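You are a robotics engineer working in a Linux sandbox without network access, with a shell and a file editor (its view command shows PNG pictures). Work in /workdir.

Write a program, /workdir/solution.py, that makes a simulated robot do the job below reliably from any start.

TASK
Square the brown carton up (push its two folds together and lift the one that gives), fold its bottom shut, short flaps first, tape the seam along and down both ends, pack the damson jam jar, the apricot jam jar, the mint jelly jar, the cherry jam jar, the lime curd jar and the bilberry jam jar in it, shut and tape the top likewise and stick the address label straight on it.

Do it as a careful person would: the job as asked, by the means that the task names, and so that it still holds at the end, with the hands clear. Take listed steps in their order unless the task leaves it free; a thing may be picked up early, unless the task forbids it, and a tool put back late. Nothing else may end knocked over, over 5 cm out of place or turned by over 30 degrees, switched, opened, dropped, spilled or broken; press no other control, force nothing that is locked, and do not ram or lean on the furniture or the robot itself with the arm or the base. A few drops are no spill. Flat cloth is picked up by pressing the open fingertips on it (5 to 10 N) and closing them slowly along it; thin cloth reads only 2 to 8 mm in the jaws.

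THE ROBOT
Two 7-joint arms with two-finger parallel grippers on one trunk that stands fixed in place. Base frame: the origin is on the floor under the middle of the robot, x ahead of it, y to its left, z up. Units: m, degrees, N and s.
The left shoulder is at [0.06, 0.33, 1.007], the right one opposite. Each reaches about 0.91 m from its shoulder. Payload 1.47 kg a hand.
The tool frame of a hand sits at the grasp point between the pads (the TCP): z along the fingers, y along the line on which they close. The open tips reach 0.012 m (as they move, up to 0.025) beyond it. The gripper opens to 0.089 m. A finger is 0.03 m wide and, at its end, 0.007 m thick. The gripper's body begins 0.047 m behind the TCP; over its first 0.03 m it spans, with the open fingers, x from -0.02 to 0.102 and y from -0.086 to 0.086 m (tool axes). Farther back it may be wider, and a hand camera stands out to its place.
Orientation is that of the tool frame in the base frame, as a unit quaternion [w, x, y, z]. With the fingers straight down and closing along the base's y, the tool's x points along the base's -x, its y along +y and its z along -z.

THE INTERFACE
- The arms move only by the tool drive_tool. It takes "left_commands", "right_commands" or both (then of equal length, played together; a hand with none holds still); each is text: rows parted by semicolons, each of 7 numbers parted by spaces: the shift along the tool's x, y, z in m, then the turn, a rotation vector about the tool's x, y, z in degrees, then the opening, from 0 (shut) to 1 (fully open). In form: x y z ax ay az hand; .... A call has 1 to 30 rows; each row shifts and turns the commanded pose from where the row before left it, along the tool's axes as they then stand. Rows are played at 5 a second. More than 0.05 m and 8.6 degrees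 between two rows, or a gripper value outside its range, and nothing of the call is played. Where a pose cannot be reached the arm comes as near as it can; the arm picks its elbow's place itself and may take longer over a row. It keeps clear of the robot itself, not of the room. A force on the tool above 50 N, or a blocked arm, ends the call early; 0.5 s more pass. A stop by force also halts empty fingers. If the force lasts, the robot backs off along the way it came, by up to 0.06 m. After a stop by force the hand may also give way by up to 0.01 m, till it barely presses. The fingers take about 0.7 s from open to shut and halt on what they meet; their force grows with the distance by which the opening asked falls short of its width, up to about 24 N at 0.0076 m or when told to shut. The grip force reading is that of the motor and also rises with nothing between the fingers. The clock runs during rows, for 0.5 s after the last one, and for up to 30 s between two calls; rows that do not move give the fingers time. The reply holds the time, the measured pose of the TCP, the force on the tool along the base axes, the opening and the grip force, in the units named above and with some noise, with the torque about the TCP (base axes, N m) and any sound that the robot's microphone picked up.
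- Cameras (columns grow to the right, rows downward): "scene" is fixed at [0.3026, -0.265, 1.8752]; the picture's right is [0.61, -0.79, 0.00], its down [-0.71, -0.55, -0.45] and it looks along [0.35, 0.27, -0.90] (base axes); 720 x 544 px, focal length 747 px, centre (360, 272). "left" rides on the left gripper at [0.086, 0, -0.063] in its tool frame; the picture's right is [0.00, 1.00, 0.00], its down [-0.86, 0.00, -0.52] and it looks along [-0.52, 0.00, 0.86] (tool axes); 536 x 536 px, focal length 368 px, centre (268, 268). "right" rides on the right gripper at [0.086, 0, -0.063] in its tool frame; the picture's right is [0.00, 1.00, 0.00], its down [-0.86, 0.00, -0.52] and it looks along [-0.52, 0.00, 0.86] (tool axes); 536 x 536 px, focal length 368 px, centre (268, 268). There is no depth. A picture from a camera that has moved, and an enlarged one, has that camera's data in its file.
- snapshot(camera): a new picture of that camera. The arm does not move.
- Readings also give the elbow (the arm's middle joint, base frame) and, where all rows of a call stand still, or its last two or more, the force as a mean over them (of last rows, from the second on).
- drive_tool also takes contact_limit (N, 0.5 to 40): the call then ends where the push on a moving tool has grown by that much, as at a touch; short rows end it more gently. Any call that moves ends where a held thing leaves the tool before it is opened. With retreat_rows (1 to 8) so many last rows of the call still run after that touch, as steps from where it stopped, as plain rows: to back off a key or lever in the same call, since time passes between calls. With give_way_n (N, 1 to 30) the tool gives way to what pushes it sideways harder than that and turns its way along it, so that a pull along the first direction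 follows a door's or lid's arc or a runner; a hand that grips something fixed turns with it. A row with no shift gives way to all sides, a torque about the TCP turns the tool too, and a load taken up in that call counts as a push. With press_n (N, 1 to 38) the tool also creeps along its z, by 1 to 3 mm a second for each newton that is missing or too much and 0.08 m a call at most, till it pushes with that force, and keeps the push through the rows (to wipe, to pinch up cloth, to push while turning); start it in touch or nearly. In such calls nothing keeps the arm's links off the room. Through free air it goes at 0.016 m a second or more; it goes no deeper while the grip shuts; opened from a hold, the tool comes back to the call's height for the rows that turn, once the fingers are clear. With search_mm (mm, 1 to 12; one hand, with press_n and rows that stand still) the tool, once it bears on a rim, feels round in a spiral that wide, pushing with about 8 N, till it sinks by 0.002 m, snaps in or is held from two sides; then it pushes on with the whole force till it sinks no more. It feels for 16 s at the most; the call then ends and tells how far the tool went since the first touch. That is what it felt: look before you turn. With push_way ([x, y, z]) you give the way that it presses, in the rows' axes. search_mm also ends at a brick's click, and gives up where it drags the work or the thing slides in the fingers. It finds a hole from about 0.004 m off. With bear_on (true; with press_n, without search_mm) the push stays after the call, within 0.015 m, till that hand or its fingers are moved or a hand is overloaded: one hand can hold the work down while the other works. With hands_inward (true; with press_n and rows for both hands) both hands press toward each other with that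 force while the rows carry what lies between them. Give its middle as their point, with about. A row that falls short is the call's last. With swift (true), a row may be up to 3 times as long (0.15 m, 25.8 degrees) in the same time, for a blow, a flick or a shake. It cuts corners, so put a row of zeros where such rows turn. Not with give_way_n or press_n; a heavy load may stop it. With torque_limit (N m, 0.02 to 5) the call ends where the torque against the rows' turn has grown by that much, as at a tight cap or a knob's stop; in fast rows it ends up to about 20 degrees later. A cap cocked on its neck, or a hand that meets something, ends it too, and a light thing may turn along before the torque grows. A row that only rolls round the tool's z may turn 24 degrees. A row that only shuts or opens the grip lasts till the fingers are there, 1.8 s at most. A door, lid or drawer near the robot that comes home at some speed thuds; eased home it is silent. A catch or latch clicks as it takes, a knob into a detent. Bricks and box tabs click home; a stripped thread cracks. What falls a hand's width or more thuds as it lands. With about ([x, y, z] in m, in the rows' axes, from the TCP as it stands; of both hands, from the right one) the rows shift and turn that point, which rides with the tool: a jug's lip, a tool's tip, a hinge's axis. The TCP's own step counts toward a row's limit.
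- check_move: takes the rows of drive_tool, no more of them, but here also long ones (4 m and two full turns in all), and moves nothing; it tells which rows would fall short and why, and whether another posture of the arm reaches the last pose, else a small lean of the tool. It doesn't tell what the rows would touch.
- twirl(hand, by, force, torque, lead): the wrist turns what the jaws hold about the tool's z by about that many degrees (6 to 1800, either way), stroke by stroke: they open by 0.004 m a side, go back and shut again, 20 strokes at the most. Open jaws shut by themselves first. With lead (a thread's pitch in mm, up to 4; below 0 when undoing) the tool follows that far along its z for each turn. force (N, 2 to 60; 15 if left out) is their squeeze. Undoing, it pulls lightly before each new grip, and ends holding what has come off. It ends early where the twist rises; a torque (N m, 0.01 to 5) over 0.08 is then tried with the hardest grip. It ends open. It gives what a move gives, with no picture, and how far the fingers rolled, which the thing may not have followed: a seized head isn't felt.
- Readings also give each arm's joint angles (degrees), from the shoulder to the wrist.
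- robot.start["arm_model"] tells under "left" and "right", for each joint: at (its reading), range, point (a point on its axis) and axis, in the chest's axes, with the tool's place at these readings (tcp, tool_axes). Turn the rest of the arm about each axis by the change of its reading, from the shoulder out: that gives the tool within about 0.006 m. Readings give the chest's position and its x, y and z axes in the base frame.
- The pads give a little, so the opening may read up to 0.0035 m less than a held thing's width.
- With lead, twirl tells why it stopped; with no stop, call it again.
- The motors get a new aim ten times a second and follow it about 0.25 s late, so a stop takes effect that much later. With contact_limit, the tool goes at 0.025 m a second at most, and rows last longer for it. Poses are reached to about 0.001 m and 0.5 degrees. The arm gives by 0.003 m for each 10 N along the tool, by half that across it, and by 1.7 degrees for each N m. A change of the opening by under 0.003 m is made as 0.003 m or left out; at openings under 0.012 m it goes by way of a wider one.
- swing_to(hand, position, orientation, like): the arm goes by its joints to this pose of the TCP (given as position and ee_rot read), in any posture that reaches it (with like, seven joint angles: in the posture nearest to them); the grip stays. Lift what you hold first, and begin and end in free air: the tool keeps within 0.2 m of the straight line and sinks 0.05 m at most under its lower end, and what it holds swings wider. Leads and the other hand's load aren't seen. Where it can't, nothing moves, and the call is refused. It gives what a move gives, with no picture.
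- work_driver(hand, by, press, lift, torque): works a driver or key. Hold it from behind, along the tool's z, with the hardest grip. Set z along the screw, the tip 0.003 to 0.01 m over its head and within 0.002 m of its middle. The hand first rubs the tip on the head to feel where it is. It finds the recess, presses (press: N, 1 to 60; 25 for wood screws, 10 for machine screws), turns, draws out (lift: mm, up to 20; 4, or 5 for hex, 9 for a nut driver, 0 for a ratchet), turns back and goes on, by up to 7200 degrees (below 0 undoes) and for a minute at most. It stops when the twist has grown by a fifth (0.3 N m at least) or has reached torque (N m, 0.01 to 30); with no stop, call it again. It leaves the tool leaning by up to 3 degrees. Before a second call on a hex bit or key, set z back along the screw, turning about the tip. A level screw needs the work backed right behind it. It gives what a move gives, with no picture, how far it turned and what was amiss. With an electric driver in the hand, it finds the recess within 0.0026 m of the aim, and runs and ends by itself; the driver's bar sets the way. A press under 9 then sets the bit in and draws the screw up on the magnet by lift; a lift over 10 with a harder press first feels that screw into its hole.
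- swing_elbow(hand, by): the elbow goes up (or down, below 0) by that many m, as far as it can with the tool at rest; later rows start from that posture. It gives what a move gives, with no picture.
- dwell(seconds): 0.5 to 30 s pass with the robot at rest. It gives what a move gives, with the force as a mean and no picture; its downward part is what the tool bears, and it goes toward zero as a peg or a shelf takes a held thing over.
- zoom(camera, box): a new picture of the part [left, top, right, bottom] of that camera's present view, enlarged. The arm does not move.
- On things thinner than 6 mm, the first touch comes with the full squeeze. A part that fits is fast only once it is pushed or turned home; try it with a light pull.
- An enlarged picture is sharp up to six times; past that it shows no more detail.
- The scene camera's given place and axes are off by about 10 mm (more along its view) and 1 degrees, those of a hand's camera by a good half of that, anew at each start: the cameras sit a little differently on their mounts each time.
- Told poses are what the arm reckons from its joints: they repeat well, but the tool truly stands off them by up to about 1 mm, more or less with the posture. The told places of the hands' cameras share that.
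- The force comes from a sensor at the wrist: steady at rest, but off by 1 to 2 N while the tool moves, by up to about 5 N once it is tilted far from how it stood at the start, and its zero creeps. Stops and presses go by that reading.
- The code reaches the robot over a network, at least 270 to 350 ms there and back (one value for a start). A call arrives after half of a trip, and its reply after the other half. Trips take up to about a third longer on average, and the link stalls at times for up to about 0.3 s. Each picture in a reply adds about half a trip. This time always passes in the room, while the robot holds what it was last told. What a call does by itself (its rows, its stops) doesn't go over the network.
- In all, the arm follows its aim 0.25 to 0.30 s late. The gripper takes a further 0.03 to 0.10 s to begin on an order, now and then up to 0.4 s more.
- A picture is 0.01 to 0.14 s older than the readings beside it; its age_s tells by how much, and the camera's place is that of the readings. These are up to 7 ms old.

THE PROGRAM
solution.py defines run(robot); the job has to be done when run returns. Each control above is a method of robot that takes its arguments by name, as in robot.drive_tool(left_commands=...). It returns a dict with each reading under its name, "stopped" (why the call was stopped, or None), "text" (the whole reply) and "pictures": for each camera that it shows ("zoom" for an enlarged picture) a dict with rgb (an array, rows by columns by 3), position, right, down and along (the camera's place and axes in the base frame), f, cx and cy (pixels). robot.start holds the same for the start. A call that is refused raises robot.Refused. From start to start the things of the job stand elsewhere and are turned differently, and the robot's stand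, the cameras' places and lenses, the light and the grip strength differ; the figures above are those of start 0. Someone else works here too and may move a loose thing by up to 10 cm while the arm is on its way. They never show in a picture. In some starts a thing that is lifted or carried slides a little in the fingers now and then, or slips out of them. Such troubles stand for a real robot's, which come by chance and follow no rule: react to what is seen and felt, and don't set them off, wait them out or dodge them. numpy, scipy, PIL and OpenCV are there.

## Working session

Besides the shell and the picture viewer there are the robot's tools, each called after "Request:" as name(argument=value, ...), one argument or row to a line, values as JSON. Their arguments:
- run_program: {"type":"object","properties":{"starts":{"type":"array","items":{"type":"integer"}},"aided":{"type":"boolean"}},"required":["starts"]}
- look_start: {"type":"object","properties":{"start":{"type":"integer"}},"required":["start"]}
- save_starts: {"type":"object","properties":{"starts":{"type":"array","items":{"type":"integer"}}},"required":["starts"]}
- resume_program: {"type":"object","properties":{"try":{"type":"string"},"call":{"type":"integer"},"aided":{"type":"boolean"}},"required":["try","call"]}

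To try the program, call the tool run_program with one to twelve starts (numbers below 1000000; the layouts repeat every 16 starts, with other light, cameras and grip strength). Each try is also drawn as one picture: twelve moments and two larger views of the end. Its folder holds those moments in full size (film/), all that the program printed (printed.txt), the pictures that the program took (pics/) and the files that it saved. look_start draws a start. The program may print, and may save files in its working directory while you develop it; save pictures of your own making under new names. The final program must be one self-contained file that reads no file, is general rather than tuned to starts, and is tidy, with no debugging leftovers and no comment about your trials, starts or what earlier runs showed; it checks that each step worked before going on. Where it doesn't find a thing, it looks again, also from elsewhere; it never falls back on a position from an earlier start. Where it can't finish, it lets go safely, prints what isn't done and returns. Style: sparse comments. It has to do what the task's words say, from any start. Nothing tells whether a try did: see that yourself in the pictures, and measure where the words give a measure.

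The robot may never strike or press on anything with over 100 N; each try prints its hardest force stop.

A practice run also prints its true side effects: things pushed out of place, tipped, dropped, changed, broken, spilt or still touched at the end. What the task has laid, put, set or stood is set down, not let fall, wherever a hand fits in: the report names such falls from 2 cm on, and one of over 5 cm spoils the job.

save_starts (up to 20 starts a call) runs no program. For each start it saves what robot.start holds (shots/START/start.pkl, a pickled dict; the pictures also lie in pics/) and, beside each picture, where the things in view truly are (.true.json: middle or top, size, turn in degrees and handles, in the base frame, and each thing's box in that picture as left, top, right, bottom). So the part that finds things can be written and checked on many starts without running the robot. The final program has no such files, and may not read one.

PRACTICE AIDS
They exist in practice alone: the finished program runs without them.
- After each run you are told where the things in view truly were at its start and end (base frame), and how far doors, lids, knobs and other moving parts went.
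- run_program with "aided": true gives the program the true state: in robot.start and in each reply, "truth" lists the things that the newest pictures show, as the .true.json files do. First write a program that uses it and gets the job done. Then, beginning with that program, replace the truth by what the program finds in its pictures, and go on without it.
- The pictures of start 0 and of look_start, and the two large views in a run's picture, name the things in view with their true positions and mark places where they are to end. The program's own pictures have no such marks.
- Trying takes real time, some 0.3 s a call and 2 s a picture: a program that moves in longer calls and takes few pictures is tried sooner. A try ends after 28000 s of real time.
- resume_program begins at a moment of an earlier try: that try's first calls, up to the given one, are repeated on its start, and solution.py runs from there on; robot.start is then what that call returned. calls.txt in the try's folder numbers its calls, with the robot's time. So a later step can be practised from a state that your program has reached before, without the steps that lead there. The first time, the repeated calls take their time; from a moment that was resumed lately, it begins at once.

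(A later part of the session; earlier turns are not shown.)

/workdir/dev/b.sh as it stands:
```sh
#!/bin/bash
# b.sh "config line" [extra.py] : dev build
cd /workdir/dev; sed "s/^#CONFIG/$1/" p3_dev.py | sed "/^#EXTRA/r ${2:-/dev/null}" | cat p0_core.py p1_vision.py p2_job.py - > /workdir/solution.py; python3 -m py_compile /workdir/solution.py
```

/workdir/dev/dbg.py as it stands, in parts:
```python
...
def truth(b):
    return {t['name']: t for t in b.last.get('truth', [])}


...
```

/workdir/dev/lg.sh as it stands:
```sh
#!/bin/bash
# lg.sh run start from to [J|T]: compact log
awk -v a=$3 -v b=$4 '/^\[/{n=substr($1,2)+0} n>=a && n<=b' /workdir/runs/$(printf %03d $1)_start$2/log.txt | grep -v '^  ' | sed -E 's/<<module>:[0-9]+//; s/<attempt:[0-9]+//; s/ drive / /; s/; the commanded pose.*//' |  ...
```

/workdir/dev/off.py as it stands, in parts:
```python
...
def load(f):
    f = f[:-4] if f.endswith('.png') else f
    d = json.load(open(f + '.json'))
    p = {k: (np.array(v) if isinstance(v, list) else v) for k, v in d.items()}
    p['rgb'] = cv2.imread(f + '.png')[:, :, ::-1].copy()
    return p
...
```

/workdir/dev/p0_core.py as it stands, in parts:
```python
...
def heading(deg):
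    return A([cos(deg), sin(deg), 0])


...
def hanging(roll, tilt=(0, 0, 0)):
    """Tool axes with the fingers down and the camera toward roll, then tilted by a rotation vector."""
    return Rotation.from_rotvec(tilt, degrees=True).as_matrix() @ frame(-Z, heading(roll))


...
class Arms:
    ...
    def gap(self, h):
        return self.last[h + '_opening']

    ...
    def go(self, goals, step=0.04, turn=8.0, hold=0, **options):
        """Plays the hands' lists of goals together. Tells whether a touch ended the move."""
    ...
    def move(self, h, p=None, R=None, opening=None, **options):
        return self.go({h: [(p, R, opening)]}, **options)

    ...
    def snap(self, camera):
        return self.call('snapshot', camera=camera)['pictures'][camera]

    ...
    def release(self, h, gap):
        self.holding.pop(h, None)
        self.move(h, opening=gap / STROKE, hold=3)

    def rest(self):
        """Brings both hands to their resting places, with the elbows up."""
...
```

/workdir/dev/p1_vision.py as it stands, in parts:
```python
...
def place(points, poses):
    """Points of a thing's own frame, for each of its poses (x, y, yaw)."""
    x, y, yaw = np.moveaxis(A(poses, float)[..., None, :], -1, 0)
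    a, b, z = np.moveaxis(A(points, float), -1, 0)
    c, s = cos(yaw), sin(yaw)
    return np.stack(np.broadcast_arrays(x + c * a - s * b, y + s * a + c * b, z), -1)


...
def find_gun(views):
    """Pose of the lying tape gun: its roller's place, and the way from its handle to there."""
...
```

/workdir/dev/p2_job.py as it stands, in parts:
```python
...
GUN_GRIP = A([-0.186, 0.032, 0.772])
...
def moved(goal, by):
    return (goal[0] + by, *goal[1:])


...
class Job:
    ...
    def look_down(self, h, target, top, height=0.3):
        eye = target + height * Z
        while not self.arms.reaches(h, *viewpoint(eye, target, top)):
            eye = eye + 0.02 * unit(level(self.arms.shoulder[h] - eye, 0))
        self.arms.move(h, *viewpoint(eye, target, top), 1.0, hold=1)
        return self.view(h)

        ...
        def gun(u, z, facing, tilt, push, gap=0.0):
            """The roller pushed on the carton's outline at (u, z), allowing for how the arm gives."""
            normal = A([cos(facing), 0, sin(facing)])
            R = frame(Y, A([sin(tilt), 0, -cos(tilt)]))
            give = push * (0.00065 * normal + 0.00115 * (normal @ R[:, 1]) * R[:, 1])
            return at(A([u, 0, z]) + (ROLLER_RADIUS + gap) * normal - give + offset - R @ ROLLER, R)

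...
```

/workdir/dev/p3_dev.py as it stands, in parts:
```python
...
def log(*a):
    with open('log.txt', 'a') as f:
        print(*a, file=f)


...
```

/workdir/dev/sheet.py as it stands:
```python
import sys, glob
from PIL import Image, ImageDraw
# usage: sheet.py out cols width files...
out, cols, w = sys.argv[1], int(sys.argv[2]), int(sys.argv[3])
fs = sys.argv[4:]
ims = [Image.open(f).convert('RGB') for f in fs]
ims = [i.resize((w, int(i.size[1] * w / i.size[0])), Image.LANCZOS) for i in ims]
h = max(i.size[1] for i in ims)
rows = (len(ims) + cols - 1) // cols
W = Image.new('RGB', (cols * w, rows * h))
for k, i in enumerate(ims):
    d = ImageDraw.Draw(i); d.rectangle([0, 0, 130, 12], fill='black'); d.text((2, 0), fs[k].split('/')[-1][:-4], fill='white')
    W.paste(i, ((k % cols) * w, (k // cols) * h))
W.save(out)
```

```bash
cd /workdir; dev/lg.sh 38 7 98 135 T | cut -c1-190; ls runs/038_start7/pics | grep png; python3 dev/sheet.py tmp/a.png 4 400 $(ls runs/038_start7/pics/*right.png | tail -11 | sed -n '1p;2p;3p;4p;6p;10p;11p')
```

```text
[98 t=247] rest:249<tape:1328 | L 0.419 0.329 1.120 F(-0.2 0.3 -0.3) T(-0.03 -0.04 0.02) o=88.8 | R 0.419 -0.330 1.120 F(0.6 0.1 -0.4) T(0.00 0.09 -0.01) o=88.8 
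[99 t=250] swing rest:254<tape:1328 | L 0.420 0.330 1.120 F(-0.5 0.1 0.4) T(-0.02 -0.06 0.02) o=88.8 
[100 t=252] look_down:769<tape:1329 | R 0.567 -0.401 0.982 F(0.1 0.2 -0.6) T(-0.01 -0.02 -0.02) o=88.8 
[101 t=252] snaps look_down:770<tape:1329 right Bb=45 Bw=88 Fb=51 Ft=1 Lb=89 Lw=92 in [0.556, 0.018, 0.921] yaw -7.0
[102 t=254] tape:1332 | R 0.584 -0.403 0.818 F(0.2 0.1 0.3) T(-0.02 0.02 -0.01) o=53.6 
[103 t=257] tape:1333 | R 0.583 -0.402 0.772 F(0.1 0.1 0.0) T(-0.01 0.02 -0.01) o=53.6 
[104 t=259] grip:237<tape:1334 | R 0.583 -0.402 0.772 F(0.4 0.3 0.1) T(0.01 0.18 0.00) o=22.1 
[105 t=259] snaps tape:1335 right Bb=45 Bw=88 Fb=51 Ft=1 Lb=89 Lw=92 in [0.556, 0.018, 0.921] yaw -7.0
[106 t=261] tape:1337 | R 0.584 -0.403 0.782 F(0.3 -0.4 -4.4) T(-0.04 0.30 -0.01) o=22.1 
27.7
[107 t=261] snaps tape:1339 right Bb=45 Bw=88 Fb=51 Ft=1 Lb=89 Lw=92 in [0.556, 0.018, 0.921] yaw -7.0 gun [0.63, -0.385, 0.777] tilt 3
[108 t=263] tape:1337 | R 0.583 -0.403 0.802 F(0.1 0.2 -4.4) T(-0.10 0.30 -0.01) o=22.1 
28.5
[109 t=263] snaps tape:1339 right Bb=45 Bw=88 Fb=51 Ft=1 Lb=89 Lw=92 in [0.556, 0.018, 0.921] yaw -7.0 gun [0.63, -0.385, 0.796] tilt 5
[110 t=265] tape:1337 | R 0.584 -0.402 0.853 F(0.4 0.1 -3.3) T(-0.10 0.16 0.01) o=22.1 
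28.3
[111 t=265] snaps tape:1339 right Bb=45 Bw=88 Fb=51 Ft=1 Lb=89 Lw=92 in [0.556, 0.018, 0.921] yaw -7.0 gun [0.633, -0.385, 0.831] tilt 27
[112 t=268] tape:1337 | R 0.583 -0.402 0.922 F(0.1 0.0 -4.3) T(-0.07 0.29 -0.01) o=22.1 
28.2
[113 t=268] snaps tape:1339 right Bb=45 Bw=88 Fb=51 Ft=1 Lb=89 Lw=92 in [0.556, 0.018, 0.921] yaw -7.0 gun [0.632, -0.385, 0.892] tilt 39
[114 t=271] tape:1337 | R 0.583 -0.402 1.052 F(0.1 0.0 -4.1) T(-0.07 0.29 -0.02) o=22.1 
28.3
[115 t=271] snaps tape:1339 right Bb=45 Bt=0 Bw=88 Fb=51 Lb=89 Lw=92 in [0.556, 0.018, 0.921] yaw -7.0 gun [0.632, -0.385, 1.021] tilt 39
[116 t=273] tape:1337 | R 0.583 -0.402 1.052 F(0.2 0.0 -4.2) T(-0.07 0.30 -0.01) o=22.1 
27.8
[117 t=273] snaps tape:1339 right Bb=45 Bt=0 Bw=88 Fb=51 Lb=89 Lw=92 in [0.556, 0.018, 0.921] yaw -7.0 gun [0.632, -0.385, 1.021] tilt 39
[118 t=275] tape:1337 | R 0.583 -0.402 1.052 F(0.0 -0.1 -4.1) T(-0.06 0.29 -0.01) o=22.1 
28.3
[119 t=275] snaps tape:1339 right Bb=45 Bt=0 Bw=88 Fb=51 Lb=89 Lw=92 in [0.556, 0.018, 0.921] yaw -7.0 gun [0.632, -0.385, 1.021] tilt 39
[120 t=276] tape:1337 | R 0.583 -0.402 1.052 F(0.1 -0.1 -4.1) T(-0.06 0.29 -0.01) o=22.1 
28.5
[121 t=276] snaps tape:1339 right Bb=45 Bt=0 Bw=88 Fb=51 Lb=89 Lw=92 in [0.556, 0.018, 0.921] yaw -7.0 gun [0.632, -0.385, 1.021] tilt 39
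[122 t=288] dwell tape:1340 
[123 t=288] snaps tape:1341 right Bb=45 Bt=0 Bw=88 Fb=51 Lb=89 Lw=92 in [0.556, 0.018, 0.921] yaw -7.0 gun [0.632, -0.385, 1.021] tilt 39
[124 t=291] tape:1342 | R 0.583 -0.402 0.921 F(0.2 0.0 -4.4) T(-0.07 0.31 -0.01) o=22.1 
[125 t=295] tape:1343 | R 0.584 -0.402 0.773 F(0.1 -0.7 0.7) T(-0.11 -0.20 0.01) o=22.1 
[126 t=295] snaps tape:1344 right Bb=45 Bw=88 Fb=51 Ft=1 Lb=89 Lw=92 in [0.556, 0.018, 0.921] yaw -7.0
[127 t=298] release:244<tape:1345 | R 0.583 -0.402 0.772 F(0.1 0.2 -0.1) T(-0.03 0.02 0.00) o=54.8 
[128 t=299] tape:1346 | R 0.583 -0.402 0.921 F(0.2 0.1 -0.4) T(0.00 0.04 -0.02) o=54.8 
[129 t=299] snaps <module>:74<_run_code:88 scene Bb=45 Bw=88 Fb=51 Ft=1 Lb=89 Lw=92 Rb=89 in [0.556, 0.018, 0.921] yaw -7.0
133_right.png
137_right.png
140_right.png
142_right.png
144_right.png
146_right.png
148_right.png
150_right.png
152_right.png
155_right.png
157_right.png
161_right.png
164_scene.png
```

View /workdir/tmp/a.png

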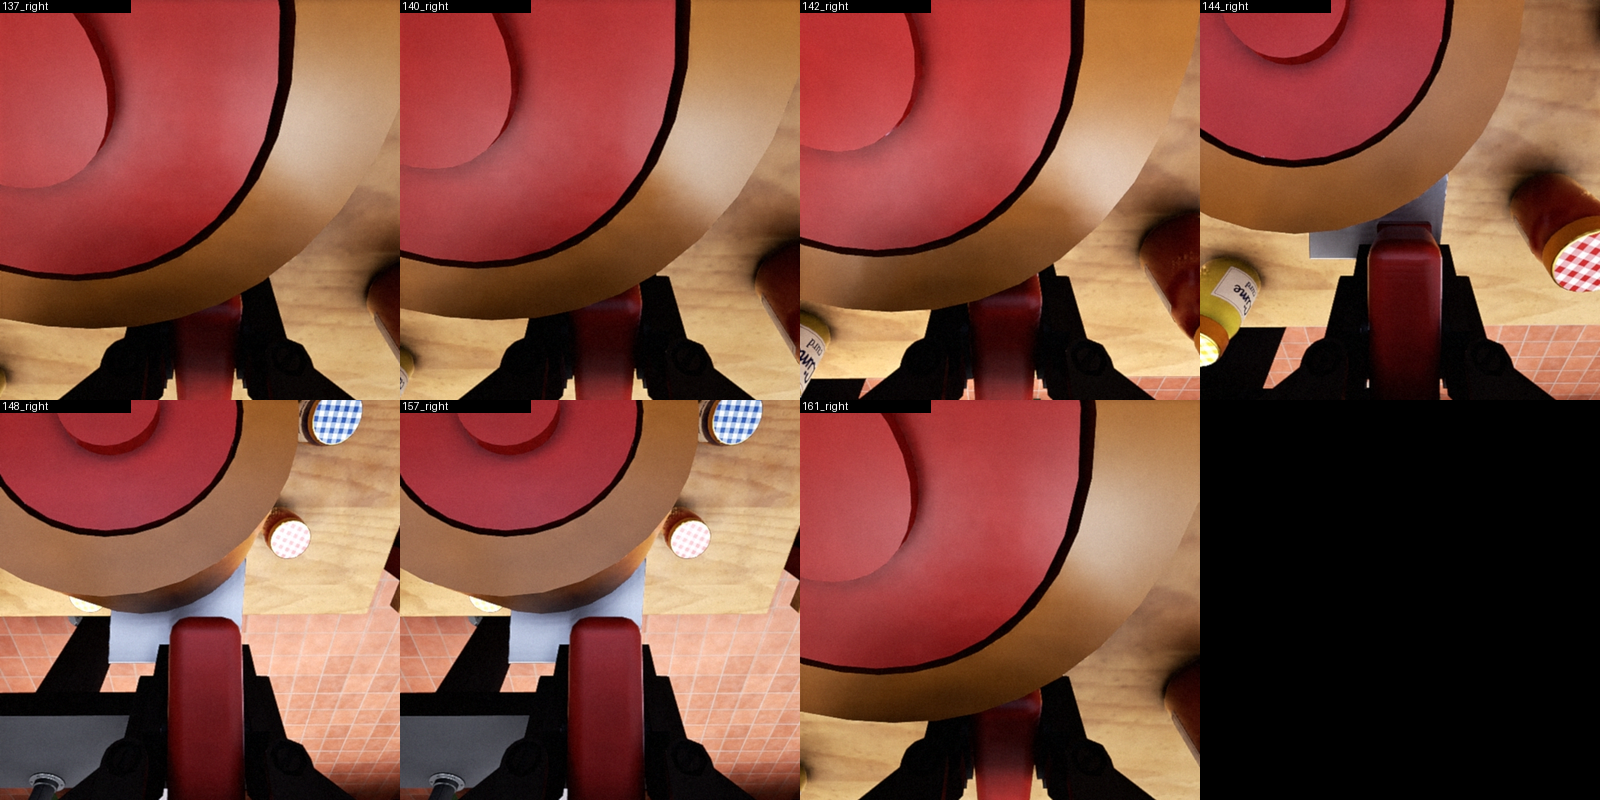

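```bash
cd /workdir; for r in 021 022 023 024; do echo == $r; grep -n -i -B1 -A10 "0.186\|\.186" runs/${r}_start7/solution.py | head -40; done 2>/dev/null | cut -c1-200 | tail -70; head -c 2500 runs/024_start7/printed.txt
```

```text
== 021
209-    c = -np.cross(s, Z)
210:    return A(roller) - 0.186 * a + 0.032 * np.cross(c, a) + 0.003 * c, frame(-c, x=a)
211-
212-
213-def look(b, P, size=0.2):
214-    pic = b.r.start['pictures'].get('scene') or b.snap('scene')
215-    u, v = project(pic, P)
216-    w = size * pic['f'] / np.linalg.norm(A(P) - pic['position'])
217-    b.zoom('scene', [max(0, u - w), max(0, v - w * .75), min(719, u + w), min(543, v + w * .75)])
218-
219-
220-def box(b):
--
233-    ro = A(T['red tape gun']['centre']) + [0.141, -0.05, 0]; ro[2] = 0.769
234:    g = ro + [-0.186, 0.032, 0.003]
235-    b.path({'right': [(g + [0, 0, 0.08],), (g + [0, 0, 0.04],), (g + [0, 0, 0.02],), (g,)]})
236-    b.move('right', o=0, hold=4); b.show('shut', ['right'])
237-    b.move('right', g + [0, 0, 0.3], step=0.02, hold=2); b.show('lift', ['right'])
238-    RL = Q @ frame(rot(Y, -35) @ -Z, x=X)
239-    P = C - 0.06 * u + [0, 0, 0.0525]
240-    b.move('left', *touch(P, Z, RL, 1, 0.1))
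241-    b.path({'left': [touch(P, Z, RL, 1, 0.06), touch(P, Z, RL, 1, 0.03), touch(P, Z, RL, 0.6, 0.01), touch(P, Z, RL, 0.4, -0.006)]}, step=0.008, hold=2); b.show('hold', ['left']); b.snap('scene');
242-    b.move('left', *touch(P, Z, RL, 0.4, -0.011), step=0.008, hold=2); b.show('hold', ['left']); angles(b)
243-    b.move('right', *gunpose(C + 0.16 * u + [0, -0.2, 0.12], 0, -u))
244-    b.move('right', *gunpose(C + 0.16 * u + [0, 0, 0.12], 0, -u))
== 022
209-    c = -np.cross(s, Z)
210:    return A(roller) - 0.186 * a + 0.032 * np.cross(c, a) + 0.003 * c, frame(-c, x=a)
211-
212-
213-def look(b, P, size=0.2):
214-    pic = b.r.start['pictures'].get('scene') or b.snap('scene')
215-    u, v = project(pic, P)
216-    w = size * pic['f'] / np.linalg.norm(A(P) - pic['position'])
217-    b.zoom('scene', [max(0, u - w), max(0, v - w * .75), min(719, u + w), min(543, v + w * .75)])
218-
219-
220-def box(b):
== 023
213-    c = -np.cross(s, Z)
214:    return A(roller) - 0.186 * a + 0.032 * np.cross(c, a) + 0.003 * c, frame(-c, x=a)
215-
216-
217-def look(b, P, size=0.2):
218-    pic = b.r.start['pictures'].get('scene') or b.snap('scene')
219-    u, v = project(pic, P)
220-    w = size * pic['f'] / np.linalg.norm(A(P) - pic['position'])
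221-    b.zoom('scene', [max(0, u - w), max(0, v - w * .75), min(719, u + w), min(543, v + w * .75)])
222-
223-
224-def box(b):
== 024
213-    c = -np.cross(s, Z)
214:    return A(roller) - 0.186 * a + 0.032 * np.cross(c, a) + 0.003 * c, frame(-c, x=a)
215-
216-
217-def look(b, P, size=0.2):
218-    pic = b.r.start['pictures'].get('scene') or b.snap('scene')
219-    u, v = project(pic, P)
220-    w = size * pic['f'] / np.linalg.norm(A(P) - pic['position'])
221-    b.zoom('scene', [max(0, u - w), max(0, v - w * .75), min(719, u + w), min(543, v + w * .75)])
222-
223-
224-def box(b):
[86 t=182] ready | L 0.501 0.025 0.957 e(1.4 -1.3 7.0) F(-1.5 0.9 14.4) o=36.0 | R 0.738 0.035 1.065 e(0.2 -0.5 1.1) F(0.9 -3.2 -6.2) o=22.1
[14.8, 61.5, -11.9, 44.7, 101.6, 87.9, 71.5] [0.26, 0.15, 0.01]
{'name': 'red tape gun', 'centre': [0.757, 0.043, 1.024], 'size': [0.307, 0.125, 0.058], 'yaw': 15.0, 'tilt': 91, 'foot_top_z': [0.867, 1.181], 'handles': [[0.735, 0.041, 1.117]]}
      Bb=90 Bw=88 Fb=90 Lb=90 Lw=92 Rb=90 root [0.578, -0.059, 0.876] yaw 4.0 tilt 90
SAVED ready at call 87
[90 t=185] 0.138 | L 0.501 0.025 0.957 e(1.4 -1.3 7.0) F(-1.5 0.9 14.3) o=36.0 | R 0.731 0.035 1.065 e(-0.0 -0.7 1.5) F(0.4 -3.2 -6.2) o=22.1
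[91 t=187] 0.134 | L 0.501 0.025 0.957 e(1.4 -1.4 7.0) F(-1.6 1.1 14.4) o=36.0 | R 0.727 0.035 1.065 e(-0.1 0.1 1.3) F(0.8 -3.1 -6.1) o=22.1
[92 t=188] 0.13 | L 0.501 0.025 0.957 e(1.4 -1.4 7.0) F(-1.7 0.9 14.5) o=36.0 | R 0.724 0.034 1.065 e(0.8 -0.7 1.6) F(3.4 -3.3 -6.2) o=22.1
[93 t=190] 0.02 | L 0.501 0.025 0.957 e(1.4 -1.4 7.0) F(-1.7 0.9 14.5) o=36.0 | R 0.724 0.035 1.085 e(0.8 -0.0 1.5) F(3.6 -2.9 -6.1) o=22.1
[94 t=192] 0.04 | L 0.501 0.025 0.957 e(1.4 -1.4 7.0) F(-1.7 0.9 14.5) o=36.0 | R 0.724 0.034 1.105 e(0.9 -0.4 1.3) F(3.2 -2.8 -6.3) o=22.1
[97 t=195] corner | L 0.501 0.025 0.957 e(1.4 -1.4 7.0) F(-1.5 0.9 14.5) o=36.0 | R 0.716 0.034 1.126 e(0.8 -0.5 1.2) F(0.4 -3.0 -6.1) o=22.1
      Bb=90 Bt=-0 Bw=88 Fb=90 Lb=90 Rb=90 root [0.578, -0.059, 0.876] yaw 4.0 tilt 90
[98 t=198] 0.09 | L 0.501 0.025 0.957 e(1.4 -1.4 7.0) F(-1.4 0.9 14.4) o=36.0 | R 0.684 0.032 1.125 e(0.5 -0.1 1.1) F(0.3 -3.1 -6.0) o=22.1
[99 t=200] 0.05 | L 0.501 0.025 0.957 e(1.4 -1.4 7.0) F(-1.4 0.9 14.4) o=36.0 | R 0.644 0.029 1.125 e(0.3 -0.3 0.8) F(0.4 -3.2 -6.0) o=22.1
SAVED half at call 102
```

```bash
cd /workdir/dev; cat > x1.py <<'E'
def tape(self):
    arms = self.arms
    arms.rest()
    for o, da, dz in ((0, 0, 0), (0.0675, 0, 0), (0, 0, 0), (0.0675, 0, 0), (0.0675, 0, -0.003), (0, 0.006, 0), (0, -0.01, 0), (0, -0.02, 0)):
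        view = self.look_down('right', place([[-0.16, 0.032, 0.78]], self.gun)[0], heading(self.gun[2]))
        self.gun = find_gun([view])
        goal = place([GUN_GRIP + [da, 0, dz]], self.gun)[0], hanging(self.gun[2]), 0.6
        arms.go({'right': [moved(goal, 0.12 * Z), moved(goal, 0.045 * Z)]})
        arms.move('right', *goal, step=0.01)
        arms.move('right', opening=o, hold=4)
        log('ASK', o, da, dz)
        for z in (0.03, 0.15, 0.15):
            arms.move('right', *moved(goal, z * Z)[:2], step=0.025, hold=2)
            log(arms.last['right_grip_force'])
            arms.snap('right')
        arms.move('right', *goal[:2], step=0.01, hold=2)
        arms.release('right', 0.055)
        arms.move('right', *moved(goal, 0.15 * Z))
Job.tape = tape
E
./b.sh "LAST=6; RESUME=37" x1.py
```

```text
(no output)
```

Request:
resume_program(
  try="037_start7",
  call=97,
  aided=true,
)

```text
start 7: the program ran to its end; ended at 444 s after 115 calls; force stops 0; side effects: none; picture: runs/039_start7/film.png
truly, at the start (base frame, m): damson jam jar middle [0.458, 0.333, 0.772], turned 129.0 degrees; brown carton inside top [0.56, 0.085, 0.828], turned -90.0 degrees; apricot jam jar middle [0.779, 0.159, 0.772], turned -10.0 degrees; mint jelly jar middle [0.763, 0.256, 0.772], turned -133.0 degrees; cherry jam jar middle [0.784, -0.215, 0.772], turned -85.0 degrees; lime curd jar middle [0.489, -0.253, 0.772], turned 7.0 degrees; bilberry jam jar middle [0.695, -0.262, 0.772], turned -99.0 degrees; address label middle [0.63, 0.385, 0.816], turned -90.0 degrees; brown carton left bottom flap middle [0.515, 0.12, 0.749], turned to 0.0 degrees (shut 90.0, open 0.0); brown carton back bottom flap middle [0.511, -0.085, 0.752],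 turned to 0.0 degrees (shut 90.0, open 0.0); brown carton front bottom flap middle [0.511, 0.085, 0.742], turned to 0.0 degrees (shut 90.0, open 0.0); brown carton left wall middle [0.605, 0.12, 0.749], turned to 2.0 degrees (shut 90.0, open 0.0); brown carton back wall middle [0.605, -0.085, 0.752], turned to 178.0 degrees (shut 90.0, open 0.0); label feeder middle [0.656, 0.385, 0.777], turned -90.0 degrees; brown carton left top flap middle [0.695, 0.12, 0.749], turned to 0.0 degrees (shut 90.0, open 0.0)
truly, at the end (base frame, m): damson jam jar middle [0.458, 0.333, 0.772], turned 129.0 degrees; brown carton inside top [0.556, 0.018, 0.921], turned -7.0 degrees; apricot jam jar middle [0.694, 0.518, 0.772], turned 59.0 degrees; mint jelly jar middle [0.718, 0.244, 0.772], turned -155.0 degrees; cherry jam jar middle [0.564, -0.506, 0.772], turned -113.0 degrees; lime curd jar middle [0.489, -0.253, 0.772], turned 7.0 degrees; bilberry jam jar middle [0.683, -0.53, 0.772], turned 177.0 degrees; address label middle [0.63, 0.385, 0.816], turned -90.0 degrees; red tape gun middle [0.635, -0.388, 0.769], turned -2.0 degrees; brown carton back bottom flap middle [0.558, 0.074, 0.958], turned to 45.2 degrees (shut 90.0, open 0.0); brown carton back wall middle [0.562, 0.105, 0.876], turned to 88.3 degrees (shut 90.0, open 0.0); brown carton left bottom flap middle [0.476, 0.029, 0.924], turned to 88.6 degrees (shut 90.0, open 0.0); brown carton front bottom flap middle [0.55, -0.035, 0.954], turned to 51.3 degrees (shut 90.0, open 0.0); brown carton left wall middle [0.433, 0.033, 0.876], turned to 91.7 degrees (shut 90.0, open 0.0); brown carton right bottom flap middle [0.632, 0.007, 0.924], turned to 88.7 degrees (shut 90.0, open 0.0); label feeder middle [0.656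, 0.385, 0.777], turned -90.0 degrees
truly, parts that move: brown carton left bottom flap turns from 90 (shut) to 0 (open) degrees: 0 at the start, 0 to 88.6 on the way, 88.6 at the end; brown carton back bottom flap turns from 90 (shut) to 0 (open) degrees: 0 at the start, 0 to 45.2 on the way, 45.2 at the end; brown carton front bottom flap turns from 90 (shut) to 0 (open) degrees: 0 at the start, 0 to 51.3 on the way, 51.3 at the end; brown carton left wall turns from 90 (shut) to 0 (open) degrees: 2 at the start, 2 to 91.7 on the way, 91.7 at the end; brown carton back wall turns from 90 (shut) to 0 (open) degrees: 178 at the start, 88.3 to 178 on the way, 88.3 at the end; brown carton left top flap turns from 90 (shut) to 0 (open) degrees: 0 at the start, 0 to 0 on the way, 0 at the end; brown carton right bottom flap turns from 90 (shut) to 0 (open) degrees: 88.7 at the start, 88.7 to 88.7 on the way, 88.7 at the end; brown carton right wall turns from 90 (shut) to 0 (open) degrees: 91.7 at the start, 91.7 to 91.7 on the way, 91.7 at the end
done 442.9
```

```bash
cd /workdir; dev/lg.sh 39 7 98 235 T | grep "ASK\|gun \[\|^2\|^3\|^1\|T(.* 0.[123]" | sed -E 's/Bb=.*yaw -7.0//' | cut -c1-150
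```

```text
[98 t=248] rest:249<tape:1328 | L 0.419 0.329 1.120 F(-0.6 0.1 0.2) T(-0.01 -0.08 0.01) o=88.8 | R 0.418 -0.330 1.119 F(0.3 0.1 -0.1) T(0.00 0.05 0.00
[104 t=260] tape:1335 | R 0.583 -0.402 0.772 F(-0.2 0.4 0.6) T(0.06 0.20 0.02) o=22.1 
ASK 0 0 0
[105 t=262] tape:1338 | R 0.583 -0.403 0.802 F(-0.3 0.0 -4.0) T(-0.08 0.24 0.00) o=22.1 
28.4
[106 t=262] snaps tape:1340 right  gun [0.629, -0.385, 0.796] tilt 3 tilt 90
[107 t=265] tape:1338 | R 0.583 -0.403 0.922 F(-0.2 0.2 -4.1) T(-0.10 0.25 -0.01) o=22.1 
27.6
[108 t=265] snaps tape:1340 right  gun [0.632, -0.385, 0.911] tilt 12 tilt 90
[109 t=267] tape:1338 | R 0.583 -0.402 0.922 F(0.0 0.2 -4.1) T(-0.10 0.27 -0.01) o=22.1 
28.1
[110 t=267] snaps tape:1340 right  gun [0.632, -0.385, 0.891] tilt 40 tilt 90
[118 t=284] tape:1335 | R 0.585 -0.402 0.772 F(0.1 0.5 0.0) T(0.09 0.15 -0.04) o=22.1 
ASK 0.0675 0 0
[119 t=286] tape:1338 | R 0.584 -0.403 0.802 F(0.0 -0.1 -4.3) T(-0.08 0.29 -0.01) o=22.1 
27.8
[120 t=286] snaps tape:1340 right  gun [0.631, -0.386, 0.796] tilt 3 tilt 90
[121 t=288] tape:1338 | R 0.584 -0.402 0.922 F(0.1 0.1 -4.0) T(-0.10 0.30 -0.01) o=22.1 
27.5
[122 t=288] snaps tape:1340 right  gun [0.631, -0.386, 0.914] tilt 7 tilt 90
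[123 t=290] tape:1338 | R 0.584 -0.402 0.922 F(0.4 -0.1 -4.0) T(-0.06 0.35 -0.01) o=22.1 
28.1
[124 t=290] snaps tape:1340 right  gun [0.632, -0.386, 0.891] tilt 40 tilt 90
ASK 0 0 0
[133 t=310] tape:1338 | R 0.586 -0.403 0.803 F(0.2 0.1 -3.8) T(-0.11 0.30 0.01) o=22.1 
27.6
[134 t=310] snaps tape:1340 right  gun [0.631, -0.386, 0.796] tilt 3 tilt 90
[135 t=312] tape:1338 | R 0.584 -0.403 0.923 F(0.1 0.2 -4.0) T(-0.09 0.31 -0.01) o=22.1 
28.4
[136 t=312] snaps tape:1340 right  gun [0.631, -0.386, 0.915] tilt 6 tilt 90
[137 t=314] tape:1338 | R 0.584 -0.403 0.923 F(0.0 0.1 -3.8) T(-0.07 0.30 -0.01) o=22.1 
27.5
[138 t=314] snaps tape:1340 right  gun [0.634, -0.386, 0.904] tilt 21 tilt 90
[146 t=332] tape:1335 | R 0.585 -0.403 0.773 F(-0.9 0.8 1.3) T(0.03 0.18 0.04) o=22.1 
ASK 0.0675 0 0
[147 t=334] tape:1338 | R 0.585 -0.404 0.803 F(0.3 0.1 -4.3) T(-0.11 0.35 0.00) o=22.1 
28.0
[148 t=334] snaps tape:1340 right  gun [0.632, -0.387, 0.796] tilt 3 tilt 90
[149 t=337] tape:1338 | R 0.585 -0.403 0.922 F(0.2 0.1 -4.2) T(-0.08 0.33 -0.01) o=22.1 
28.0
[150 t=337] snaps tape:1340 right  gun [0.633, -0.387, 0.913] tilt 8 tilt 90
[151 t=339] tape:1338 | R 0.585 -0.403 0.922 F(0.1 0.1 -4.2) T(-0.09 0.31 -0.01) o=22.1 
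28.2
[152 t=339] snaps tape:1340 right  gun [0.634, -0.387, 0.89] tilt 40 tilt 90
[160 t=357] tape:1335 | R 0.586 -0.403 0.770 F(0.1 0.5 0.6) T(0.06 0.21 -0.02) o=22.1 
ASK 0.0675 0 -0.003
[161 t=359] tape:1338 | R 0.586 -0.403 0.800 F(0.1 0.1 -3.9) T(-0.09 0.32 0.01) o=22.1 
28.3
[162 t=359] snaps tape:1340 right  gun [0.633, -0.387, 0.797] tilt 4 tilt 90
[163 t=362] tape:1338 | R 0.586 -0.404 0.920 F(0.0 0.1 -4.2) T(-0.09 0.31 0.00) o=22.1 
28.1
[164 t=362] snaps tape:1340 right  gun [0.637, -0.388, 0.89] tilt 38 tilt 90
[165 t=363] tape:1338 | R 0.586 -0.404 0.920 F(0.1 0.2 -4.3) T(-0.10 0.32 0.00) o=22.1 
28.2
[166 t=363] snaps tape:1340 right  gun [0.637, -0.388, 0.89] tilt 38 tilt 90
[167 t=368] tape:1341 | R 0.587 -0.403 0.772 F(-0.9 0.9 3.4) T(-0.06 0.18 -0.04) o=22.1 
[174 t=381] tape:1335 | R 0.594 -0.404 0.773 F(0.7 0.5 0.1) T(0.03 0.23 0.00) o=22.1 
ASK 0 0.006 0
[175 t=382] tape:1338 | R 0.595 -0.405 0.803 F(-0.1 0.0 -3.9) T(-0.09 0.28 -0.01) o=22.1 
27.4
[176 t=382] snaps tape:1340 right  gun [0.635, -0.388, 0.799] tilt 0 tilt 90
[177 t=385] tape:1338 | R 0.595 -0.405 0.923 F(0.2 -0.1 -4.2) T(-0.06 0.31 0.00) o=22.1 
27.6
[178 t=385] snaps tape:1340 right  gun [0.635, -0.388, 0.919] tilt 0 tilt 90
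[179 t=387] tape:1338 | R 0.595 -0.404 0.922 F(0.1 0.0 -4.1) T(-0.07 0.30 0.00) o=22.1 
27.8
[180 t=387] snaps tape:1340 right  gun [0.635, -0.388, 0.919] tilt 0 tilt 90
[181 t=392] tape:1341 | R 0.595 -0.404 0.773 F(0.0 -0.1 -4.1) T(-0.06 0.27 -0.01) o=22.1 
ASK 0 -0.01 0
[189 t=406] tape:1338 | R 0.579 -0.404 0.803 F(0.3 0.2 -4.1) T(-0.08 0.36 0.00) o=22.1 
27.8
[190 t=406] snaps tape:1340 right  gun [0.634, -0.389, 0.799] tilt 0 tilt 90
[191 t=409] tape:1338 | R 0.578 -0.405 0.923 F(0.0 0.1 -4.1) T(-0.09 0.33 -0.02) o=22.1 
28.1
[192 t=409] snaps tape:1340 right  gun [0.634, -0.389, 0.919] tilt 0 tilt 90
[193 t=411] tape:1338 | R 0.578 -0.405 0.923 F(-0.1 -0.1 -4.2) T(-0.07 0.33 -0.02) o=22.1 
28.0
[194 t=411] snaps tape:1340 right  gun [0.634, -0.389, 0.919] tilt 0 tilt 90
[195 t=415] tape:1341 | R 0.579 -0.404 0.773 F(0.3 0.3 -2.2) T(-0.10 0.34 -0.01) o=22.1 
[202 t=428] tape:1335 | R 0.569 -0.403 0.773 F(0.9 0.0 0.1) T(0.00 0.15 -0.04) o=22.1 
ASK 0 -0.02 0
28.0
[204 t=430] snaps tape:1340 right  gun [0.634, -0.388, 0.799] tilt 0 tilt 90
28.1
[206 t=432] snaps tape:1340 right  gun [0.634, -0.388, 0.919] tilt 0 tilt 90
27.8
[208 t=434] snaps tape:1340 right  gun [0.634, -0.388, 0.919] tilt 0 tilt 90
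[209 t=439] tape:1341 | R 0.569 -0.403 0.773 F(-0.4 0.1 -2.9) T(-0.05 0.26 -0.01) o=22.1 
```

```bash
cd /workdir/dev; python3 - <<'E'
import json
T=json.load(open('/workdir/runs/037_start6/truth_107.json'))
print([t for n,t in T.items() if 'gun' in n])
E
sed -i 's/for o, da, dz in (.*/for o, da, dz in ((0, -0.01, 0), (0, 0.006, 0), (0, -0.02, 0), (0, 0, 0), (0, -0.01, 0), (0, 0, 0), (0, 0, 0), (0, 0, 0)):/' x1.py; ./b.sh "LAST=6; RESUME=37" x1.py
```

```text
[{'name': 'red tape gun', 'centre': [0.628, -0.434, 1.047], 'size': [0.307, 0.125, 0.058], 'yaw': 0.0, 'tilt': 1, 'foot_top_z': [1.016, 1.079], 'handles': [[0.534, -0.451, 1.049]]}]
```

Request:
resume_program(
  try="037_start7",
  call=97,
  aided=true,
)

```text
start 7: the program ran to its end; ended at 441 s after 115 calls; force stops 0; side effects: none; picture: runs/040_start7/film.png
truly, at the start (base frame, m): damson jam jar middle [0.458, 0.333, 0.772], turned 129.0 degrees; brown carton inside top [0.56, 0.085, 0.828], turned -90.0 degrees; apricot jam jar middle [0.779, 0.159, 0.772], turned -10.0 degrees; mint jelly jar middle [0.763, 0.256, 0.772], turned -133.0 degrees; cherry jam jar middle [0.784, -0.215, 0.772], turned -85.0 degrees; lime curd jar middle [0.489, -0.253, 0.772], turned 7.0 degrees; bilberry jam jar middle [0.695, -0.262, 0.772], turned -99.0 degrees; address label middle [0.63, 0.385, 0.816], turned -90.0 degrees; brown carton left bottom flap middle [0.515, 0.12, 0.749], turned to 0.0 degrees (shut 90.0, open 0.0); brown carton back bottom flap middle [0.511, -0.085, 0.752], turned to 0.0 degrees (shut 90.0, open 0.0); brown carton front bottom flap middle [0.511, 0.085, 0.742], turned to 0.0 degrees (shut 90.0, open 0.0); brown carton left wall middle [0.605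, 0.12, 0.749], turned to 2.0 degrees (shut 90.0, open 0.0); brown carton back wall middle [0.605, -0.085, 0.752], turned to 178.0 degrees (shut 90.0, open 0.0); label feeder middle [0.656, 0.385, 0.777], turned -90.0 degrees; brown carton left top flap middle [0.695, 0.12, 0.749], turned to 0.0 degrees (shut 90.0, open 0.0)
truly, at the end (base frame, m): damson jam jar middle [0.458, 0.333, 0.772], turned 129.0 degrees; brown carton inside top [0.556, 0.018, 0.921], turned -7.0 degrees; apricot jam jar middle [0.694, 0.518, 0.772], turned 59.0 degrees; mint jelly jar middle [0.718, 0.244, 0.772], turned -155.0 degrees; cherry jam jar middle [0.564, -0.506, 0.772], turned -113.0 degrees; lime curd jar middle [0.489, -0.253, 0.772], turned 7.0 degrees; bilberry jam jar middle [0.683, -0.53, 0.772], turned 177.0 degrees; address label middle [0.63, 0.385, 0.816], turned -90.0 degrees; red tape gun middle [0.634, -0.386, 0.769], turned -2.0 degrees; brown carton back bottom flap middle [0.558, 0.074, 0.958], turned to 45.2 degrees (shut 90.0, open 0.0); brown carton back wall middle [0.562, 0.105, 0.876], turned to 88.3 degrees (shut 90.0, open 0.0); brown carton left bottom flap middle [0.476, 0.029, 0.924], turned to 88.6 degrees (shut 90.0, open 0.0); brown carton front bottom flap middle [0.55, -0.035, 0.954], turned to 51.3 degrees (shut 90.0, open 0.0); brown carton left wall middle [0.433, 0.033, 0.876], turned to 91.7 degrees (shut 90.0, open 0.0); brown carton right bottom flap middle [0.632, 0.007, 0.924], turned to 88.7 degrees (shut 90.0, open 0.0); label feeder middle [0.656, 0.385, 0.777], turned -90.0 degrees
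truly, parts that move: brown carton left bottom flap turns from 90 (shut) to 0 (open) degrees: 0 at the start, 0 to 88.6 on the way, 88.6 at the end; brown carton back bottom flap turns from 90 (shut) to 0 (open) degrees: 0 at the start, 0 to 45.2 on the way, 45.2 at the end; brown carton front bottom flap turns from 90 (shut) to 0 (open) degrees: 0 at the start, 0 to 51.3 on the way, 51.3 at the end; brown carton left wall turns from 90 (shut) to 0 (open) degrees: 2 at the start, 2 to 91.7 on the way, 91.7 at the end; brown carton back wall turns from 90 (shut) to 0 (open) degrees: 178 at the start, 88.3 to 178 on the way, 88.3 at the end; brown carton left top flap turns from 90 (shut) to 0 (open) degrees: 0 at the start, 0 to 0 on the way, 0 at the end; brown carton right bottom flap turns from 90 (shut) to 0 (open) degrees: 88.7 at the start, 88.7 to 88.7 on the way, 88.7 at the end; brown carton right wall turns from 90 (shut) to 0 (open) degrees: 91.7 at the start, 91.7 to 91.7 on the way, 91.7 at the end
done 440.8
```

```bash
cd /workdir; dev/lg.sh 40 7 98 235 T | grep "ASK\|gun \[" | sed -E 's/Bb=.*yaw -7.0//; s/snaps.*right//; s/tilt 90//' | cut -c1-150
```

```text
ASK 0 -0.01 0
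[106 t=260]   gun [0.628, -0.385, 0.799] tilt 0 
[108 t=263]   gun [0.628, -0.385, 0.919] tilt 0 
[110 t=265]   gun [0.628, -0.385, 0.919] tilt 0 
ASK 0 0.006 0
[120 t=284]   gun [0.629, -0.385, 0.799] tilt 0 
[122 t=287]   gun [0.628, -0.385, 0.919] tilt 0 
[124 t=289]   gun [0.628, -0.385, 0.919] tilt 0 
ASK 0 -0.02 0
[134 t=308]   gun [0.628, -0.386, 0.798] tilt 1 
[136 t=310]   gun [0.628, -0.385, 0.919] tilt 0 
[138 t=312]   gun [0.628, -0.385, 0.919] tilt 0 
ASK 0 0 0
[148 t=331]   gun [0.63, -0.386, 0.797] tilt 3 
[150 t=334]   gun [0.63, -0.386, 0.914] tilt 6 
[152 t=336]   gun [0.631, -0.386, 0.89] tilt 41 
ASK 0 -0.01 0
[162 t=355]   gun [0.63, -0.387, 0.798] tilt 0 
[164 t=358]   gun [0.63, -0.387, 0.919] tilt 0 
[166 t=360]   gun [0.63, -0.387, 0.919] tilt 0 
ASK 0 0 0
[176 t=379]   gun [0.631, -0.387, 0.797] tilt 3 
[178 t=382]   gun [0.633, -0.386, 0.914] tilt 7 
[180 t=384]   gun [0.634, -0.387, 0.891] tilt 40 
ASK 0 0 0
[190 t=403]   gun [0.633, -0.387, 0.797] tilt 3 
[192 t=406]   gun [0.633, -0.387, 0.916] tilt 6 
[194 t=408]   gun [0.635, -0.387, 0.91] tilt 14 
ASK 0 0 0
[204 t=427]   gun [0.633, -0.387, 0.796] tilt 3 
[206 t=430]   gun [0.633, -0.386, 0.915] tilt 5 
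[208 t=432]   gun [0.634, -0.386, 0.914] tilt 7 
```

```bash
cd /workdir/dev; cat > x1.py <<'E'
def tape(self):
    arms = self.arms
    arms.rest()
    for da, dyaw, dz in [(d, 0, 0) for d in (0.003, -0.002, -0.004, -0.007, -0.013, -0.016, -0.024, -0.03)] + [(-0.012, 2, 0), (-0.012, -2, 0), (-0.012, 0, 0.003), (-0.012, 0, -0.003), (0, 2, 0), (0, 0, 0.003)]:
        view = self.look_down('right', place([[-0.16, 0.032, 0.78]], self.gun)[0], heading(self.gun[2]))
        self.gun = find_gun([view])
        goal = place([GUN_GRIP + [da, 0, dz]], self.gun)[0], hanging(self.gun[2] + dyaw), 0.6
        arms.go({'right': [moved(goal, 0.12 * Z), moved(goal, 0.045 * Z), moved(goal, 0.02 * Z), moved(goal, 0.01 * Z), goal]})
        arms.move('right', opening=0, hold=4)
        arms.move('right', *moved(goal, 0.12 * Z)[:2], step=0.025, hold=15)
        arms.snap('right')
        log('ASK', da, dyaw, dz, arms.truth['red tape gun']['tilt'], arms.gap('right'))
        arms.move('right', *goal[:2], step=0.015, hold=2)
        arms.release('right', 0.055)
        arms.move('right', *moved(goal, 0.15 * Z))
Job.tape = tape
E
./b.sh "LAST=6; RESUME=37" x1.py
```

```text
(no output)
```

Request:
resume_program(
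  try="037_start7",
  call=97,
  aided=true,
)

```text
start 7: the program ran to its end; ended at 523 s after 129 calls; force stops 0; side effects: none; picture: runs/041_start7/film.png
truly, at the start (base frame, m): damson jam jar middle [0.458, 0.333, 0.772], turned 129.0 degrees; brown carton inside top [0.56, 0.085, 0.828], turned -90.0 degrees; apricot jam jar middle [0.779, 0.159, 0.772], turned -10.0 degrees; mint jelly jar middle [0.763, 0.256, 0.772], turned -133.0 degrees; cherry jam jar middle [0.784, -0.215, 0.772], turned -85.0 degrees; lime curd jar middle [0.489, -0.253, 0.772], turned 7.0 degrees; bilberry jam jar middle [0.695, -0.262, 0.772], turned -99.0 degrees; address label middle [0.63, 0.385, 0.816], turned -90.0 degrees; brown carton left bottom flap middle [0.515, 0.12, 0.749], turned to 0.0 degrees (shut 90.0, open 0.0); brown carton back bottom flap middle [0.511, -0.085, 0.752], turned to 0.0 degrees (shut 90.0, open 0.0); brown carton front bottom flap middle [0.511, 0.085, 0.742], turned to 0.0 degrees (shut 90.0, open 0.0); brown carton left wall middle [0.605, 0.12, 0.749], turned to 2.0 degrees (shut 90.0, open 0.0); brown carton back wall middle [0.605, -0.085, 0.752], turned to 178.0 degrees (shut 90.0, open 0.0); label feeder middle [0.656, 0.385, 0.777], turned -90.0 degrees; brown carton left top flap middle [0.695, 0.12, 0.749], turned to 0.0 degrees (shut 90.0, open 0.0)
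truly, at the end (base frame, m): damson jam jar middle [0.458, 0.333, 0.772], turned 129.0 degrees; brown carton inside top [0.556, 0.018, 0.921], turned -7.0 degrees; apricot jam jar middle [0.694, 0.518, 0.772], turned 59.0 degrees; mint jelly jar middle [0.718, 0.244, 0.772], turned -155.0 degrees; cherry jam jar middle [0.564, -0.506, 0.772], turned -113.0 degrees; lime curd jar middle [0.489, -0.253, 0.772], turned 7.0 degrees; bilberry jam jar middle [0.683, -0.53, 0.772], turned 177.0 degrees; address label middle [0.63, 0.385, 0.816], turned -90.0 degrees; red tape gun middle [0.63, -0.387, 0.769], turned -3.0 degrees; brown carton back bottom flap middle [0.558, 0.074, 0.958], turned to 45.2 degrees (shut 90.0, open 0.0); brown carton back wall middle [0.562, 0.105, 0.876], turned to 88.3 degrees (shut 90.0, open 0.0); brown carton left bottom flap middle [0.476, 0.029, 0.924], turned to 88.6 degrees (shut 90.0, open 0.0); brown carton front bottom flap middle [0.55, -0.035, 0.954], turned to 51.3 degrees (shut 90.0, open 0.0); brown carton left wall middle [0.433, 0.033, 0.876], turned to 91.7 degrees (shut 90.0, open 0.0); brown carton right bottom flap middle [0.632, 0.007, 0.924], turned to 88.7 degrees (shut 90.0, open 0.0); label feeder middle [0.656, 0.385, 0.777], turned -90.0 degrees
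truly, parts that move: brown carton left bottom flap turns from 90 (shut) to 0 (open) degrees: 0 at the start, 0 to 88.6 on the way, 88.6 at the end; brown carton back bottom flap turns from 90 (shut) to 0 (open) degrees: 0 at the start, 0 to 45.2 on the way, 45.2 at the end; brown carton front bottom flap turns from 90 (shut) to 0 (open) degrees: 0 at the start, 0 to 51.3 on the way, 51.3 at the end; brown carton left wall turns from 90 (shut) to 0 (open) degrees: 2 at the start, 2 to 91.7 on the way, 91.7 at the end; brown carton back wall turns from 90 (shut) to 0 (open) degrees: 178 at the start, 88.3 to 178 on the way, 88.3 at the end; brown carton left top flap turns from 90 (shut) to 0 (open) degrees: 0 at the start, 0 to 0 on the way, 0 at the end; brown carton right bottom flap turns from 90 (shut) to 0 (open) degrees: 88.7 at the start, 88.7 to 88.7 on the way, 88.7 at the end; brown carton right wall turns from 90 (shut) to 0 (open) degrees: 91.7 at the start, 91.7 to 91.7 on the way, 91.7 at the end
done 522.2
```

```bash
cd /workdir; grep ASK runs/041_start7/log.txt
```

```text
ASK 0.003 0 0 2 0.0221
ASK -0.002 0 0 39 0.0221
ASK -0.004 0 0 39 0.0221
ASK -0.007 0 0 39 0.0221
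ASK -0.013 0 0 0 0.0221
ASK -0.016 0 0 0 0.0221
ASK -0.024 0 0 0 0.0221
ASK -0.03 0 0 1 0.0221
ASK -0.012 2 0 0 0.0221
ASK -0.012 -2 0 0 0.0221
ASK -0.012 0 0.003 0 0.0221
ASK -0.012 0 -0.003 0 0.0221
ASK 0 2 0 5 0.0221
ASK 0 0 0.003 0 0.0221
```

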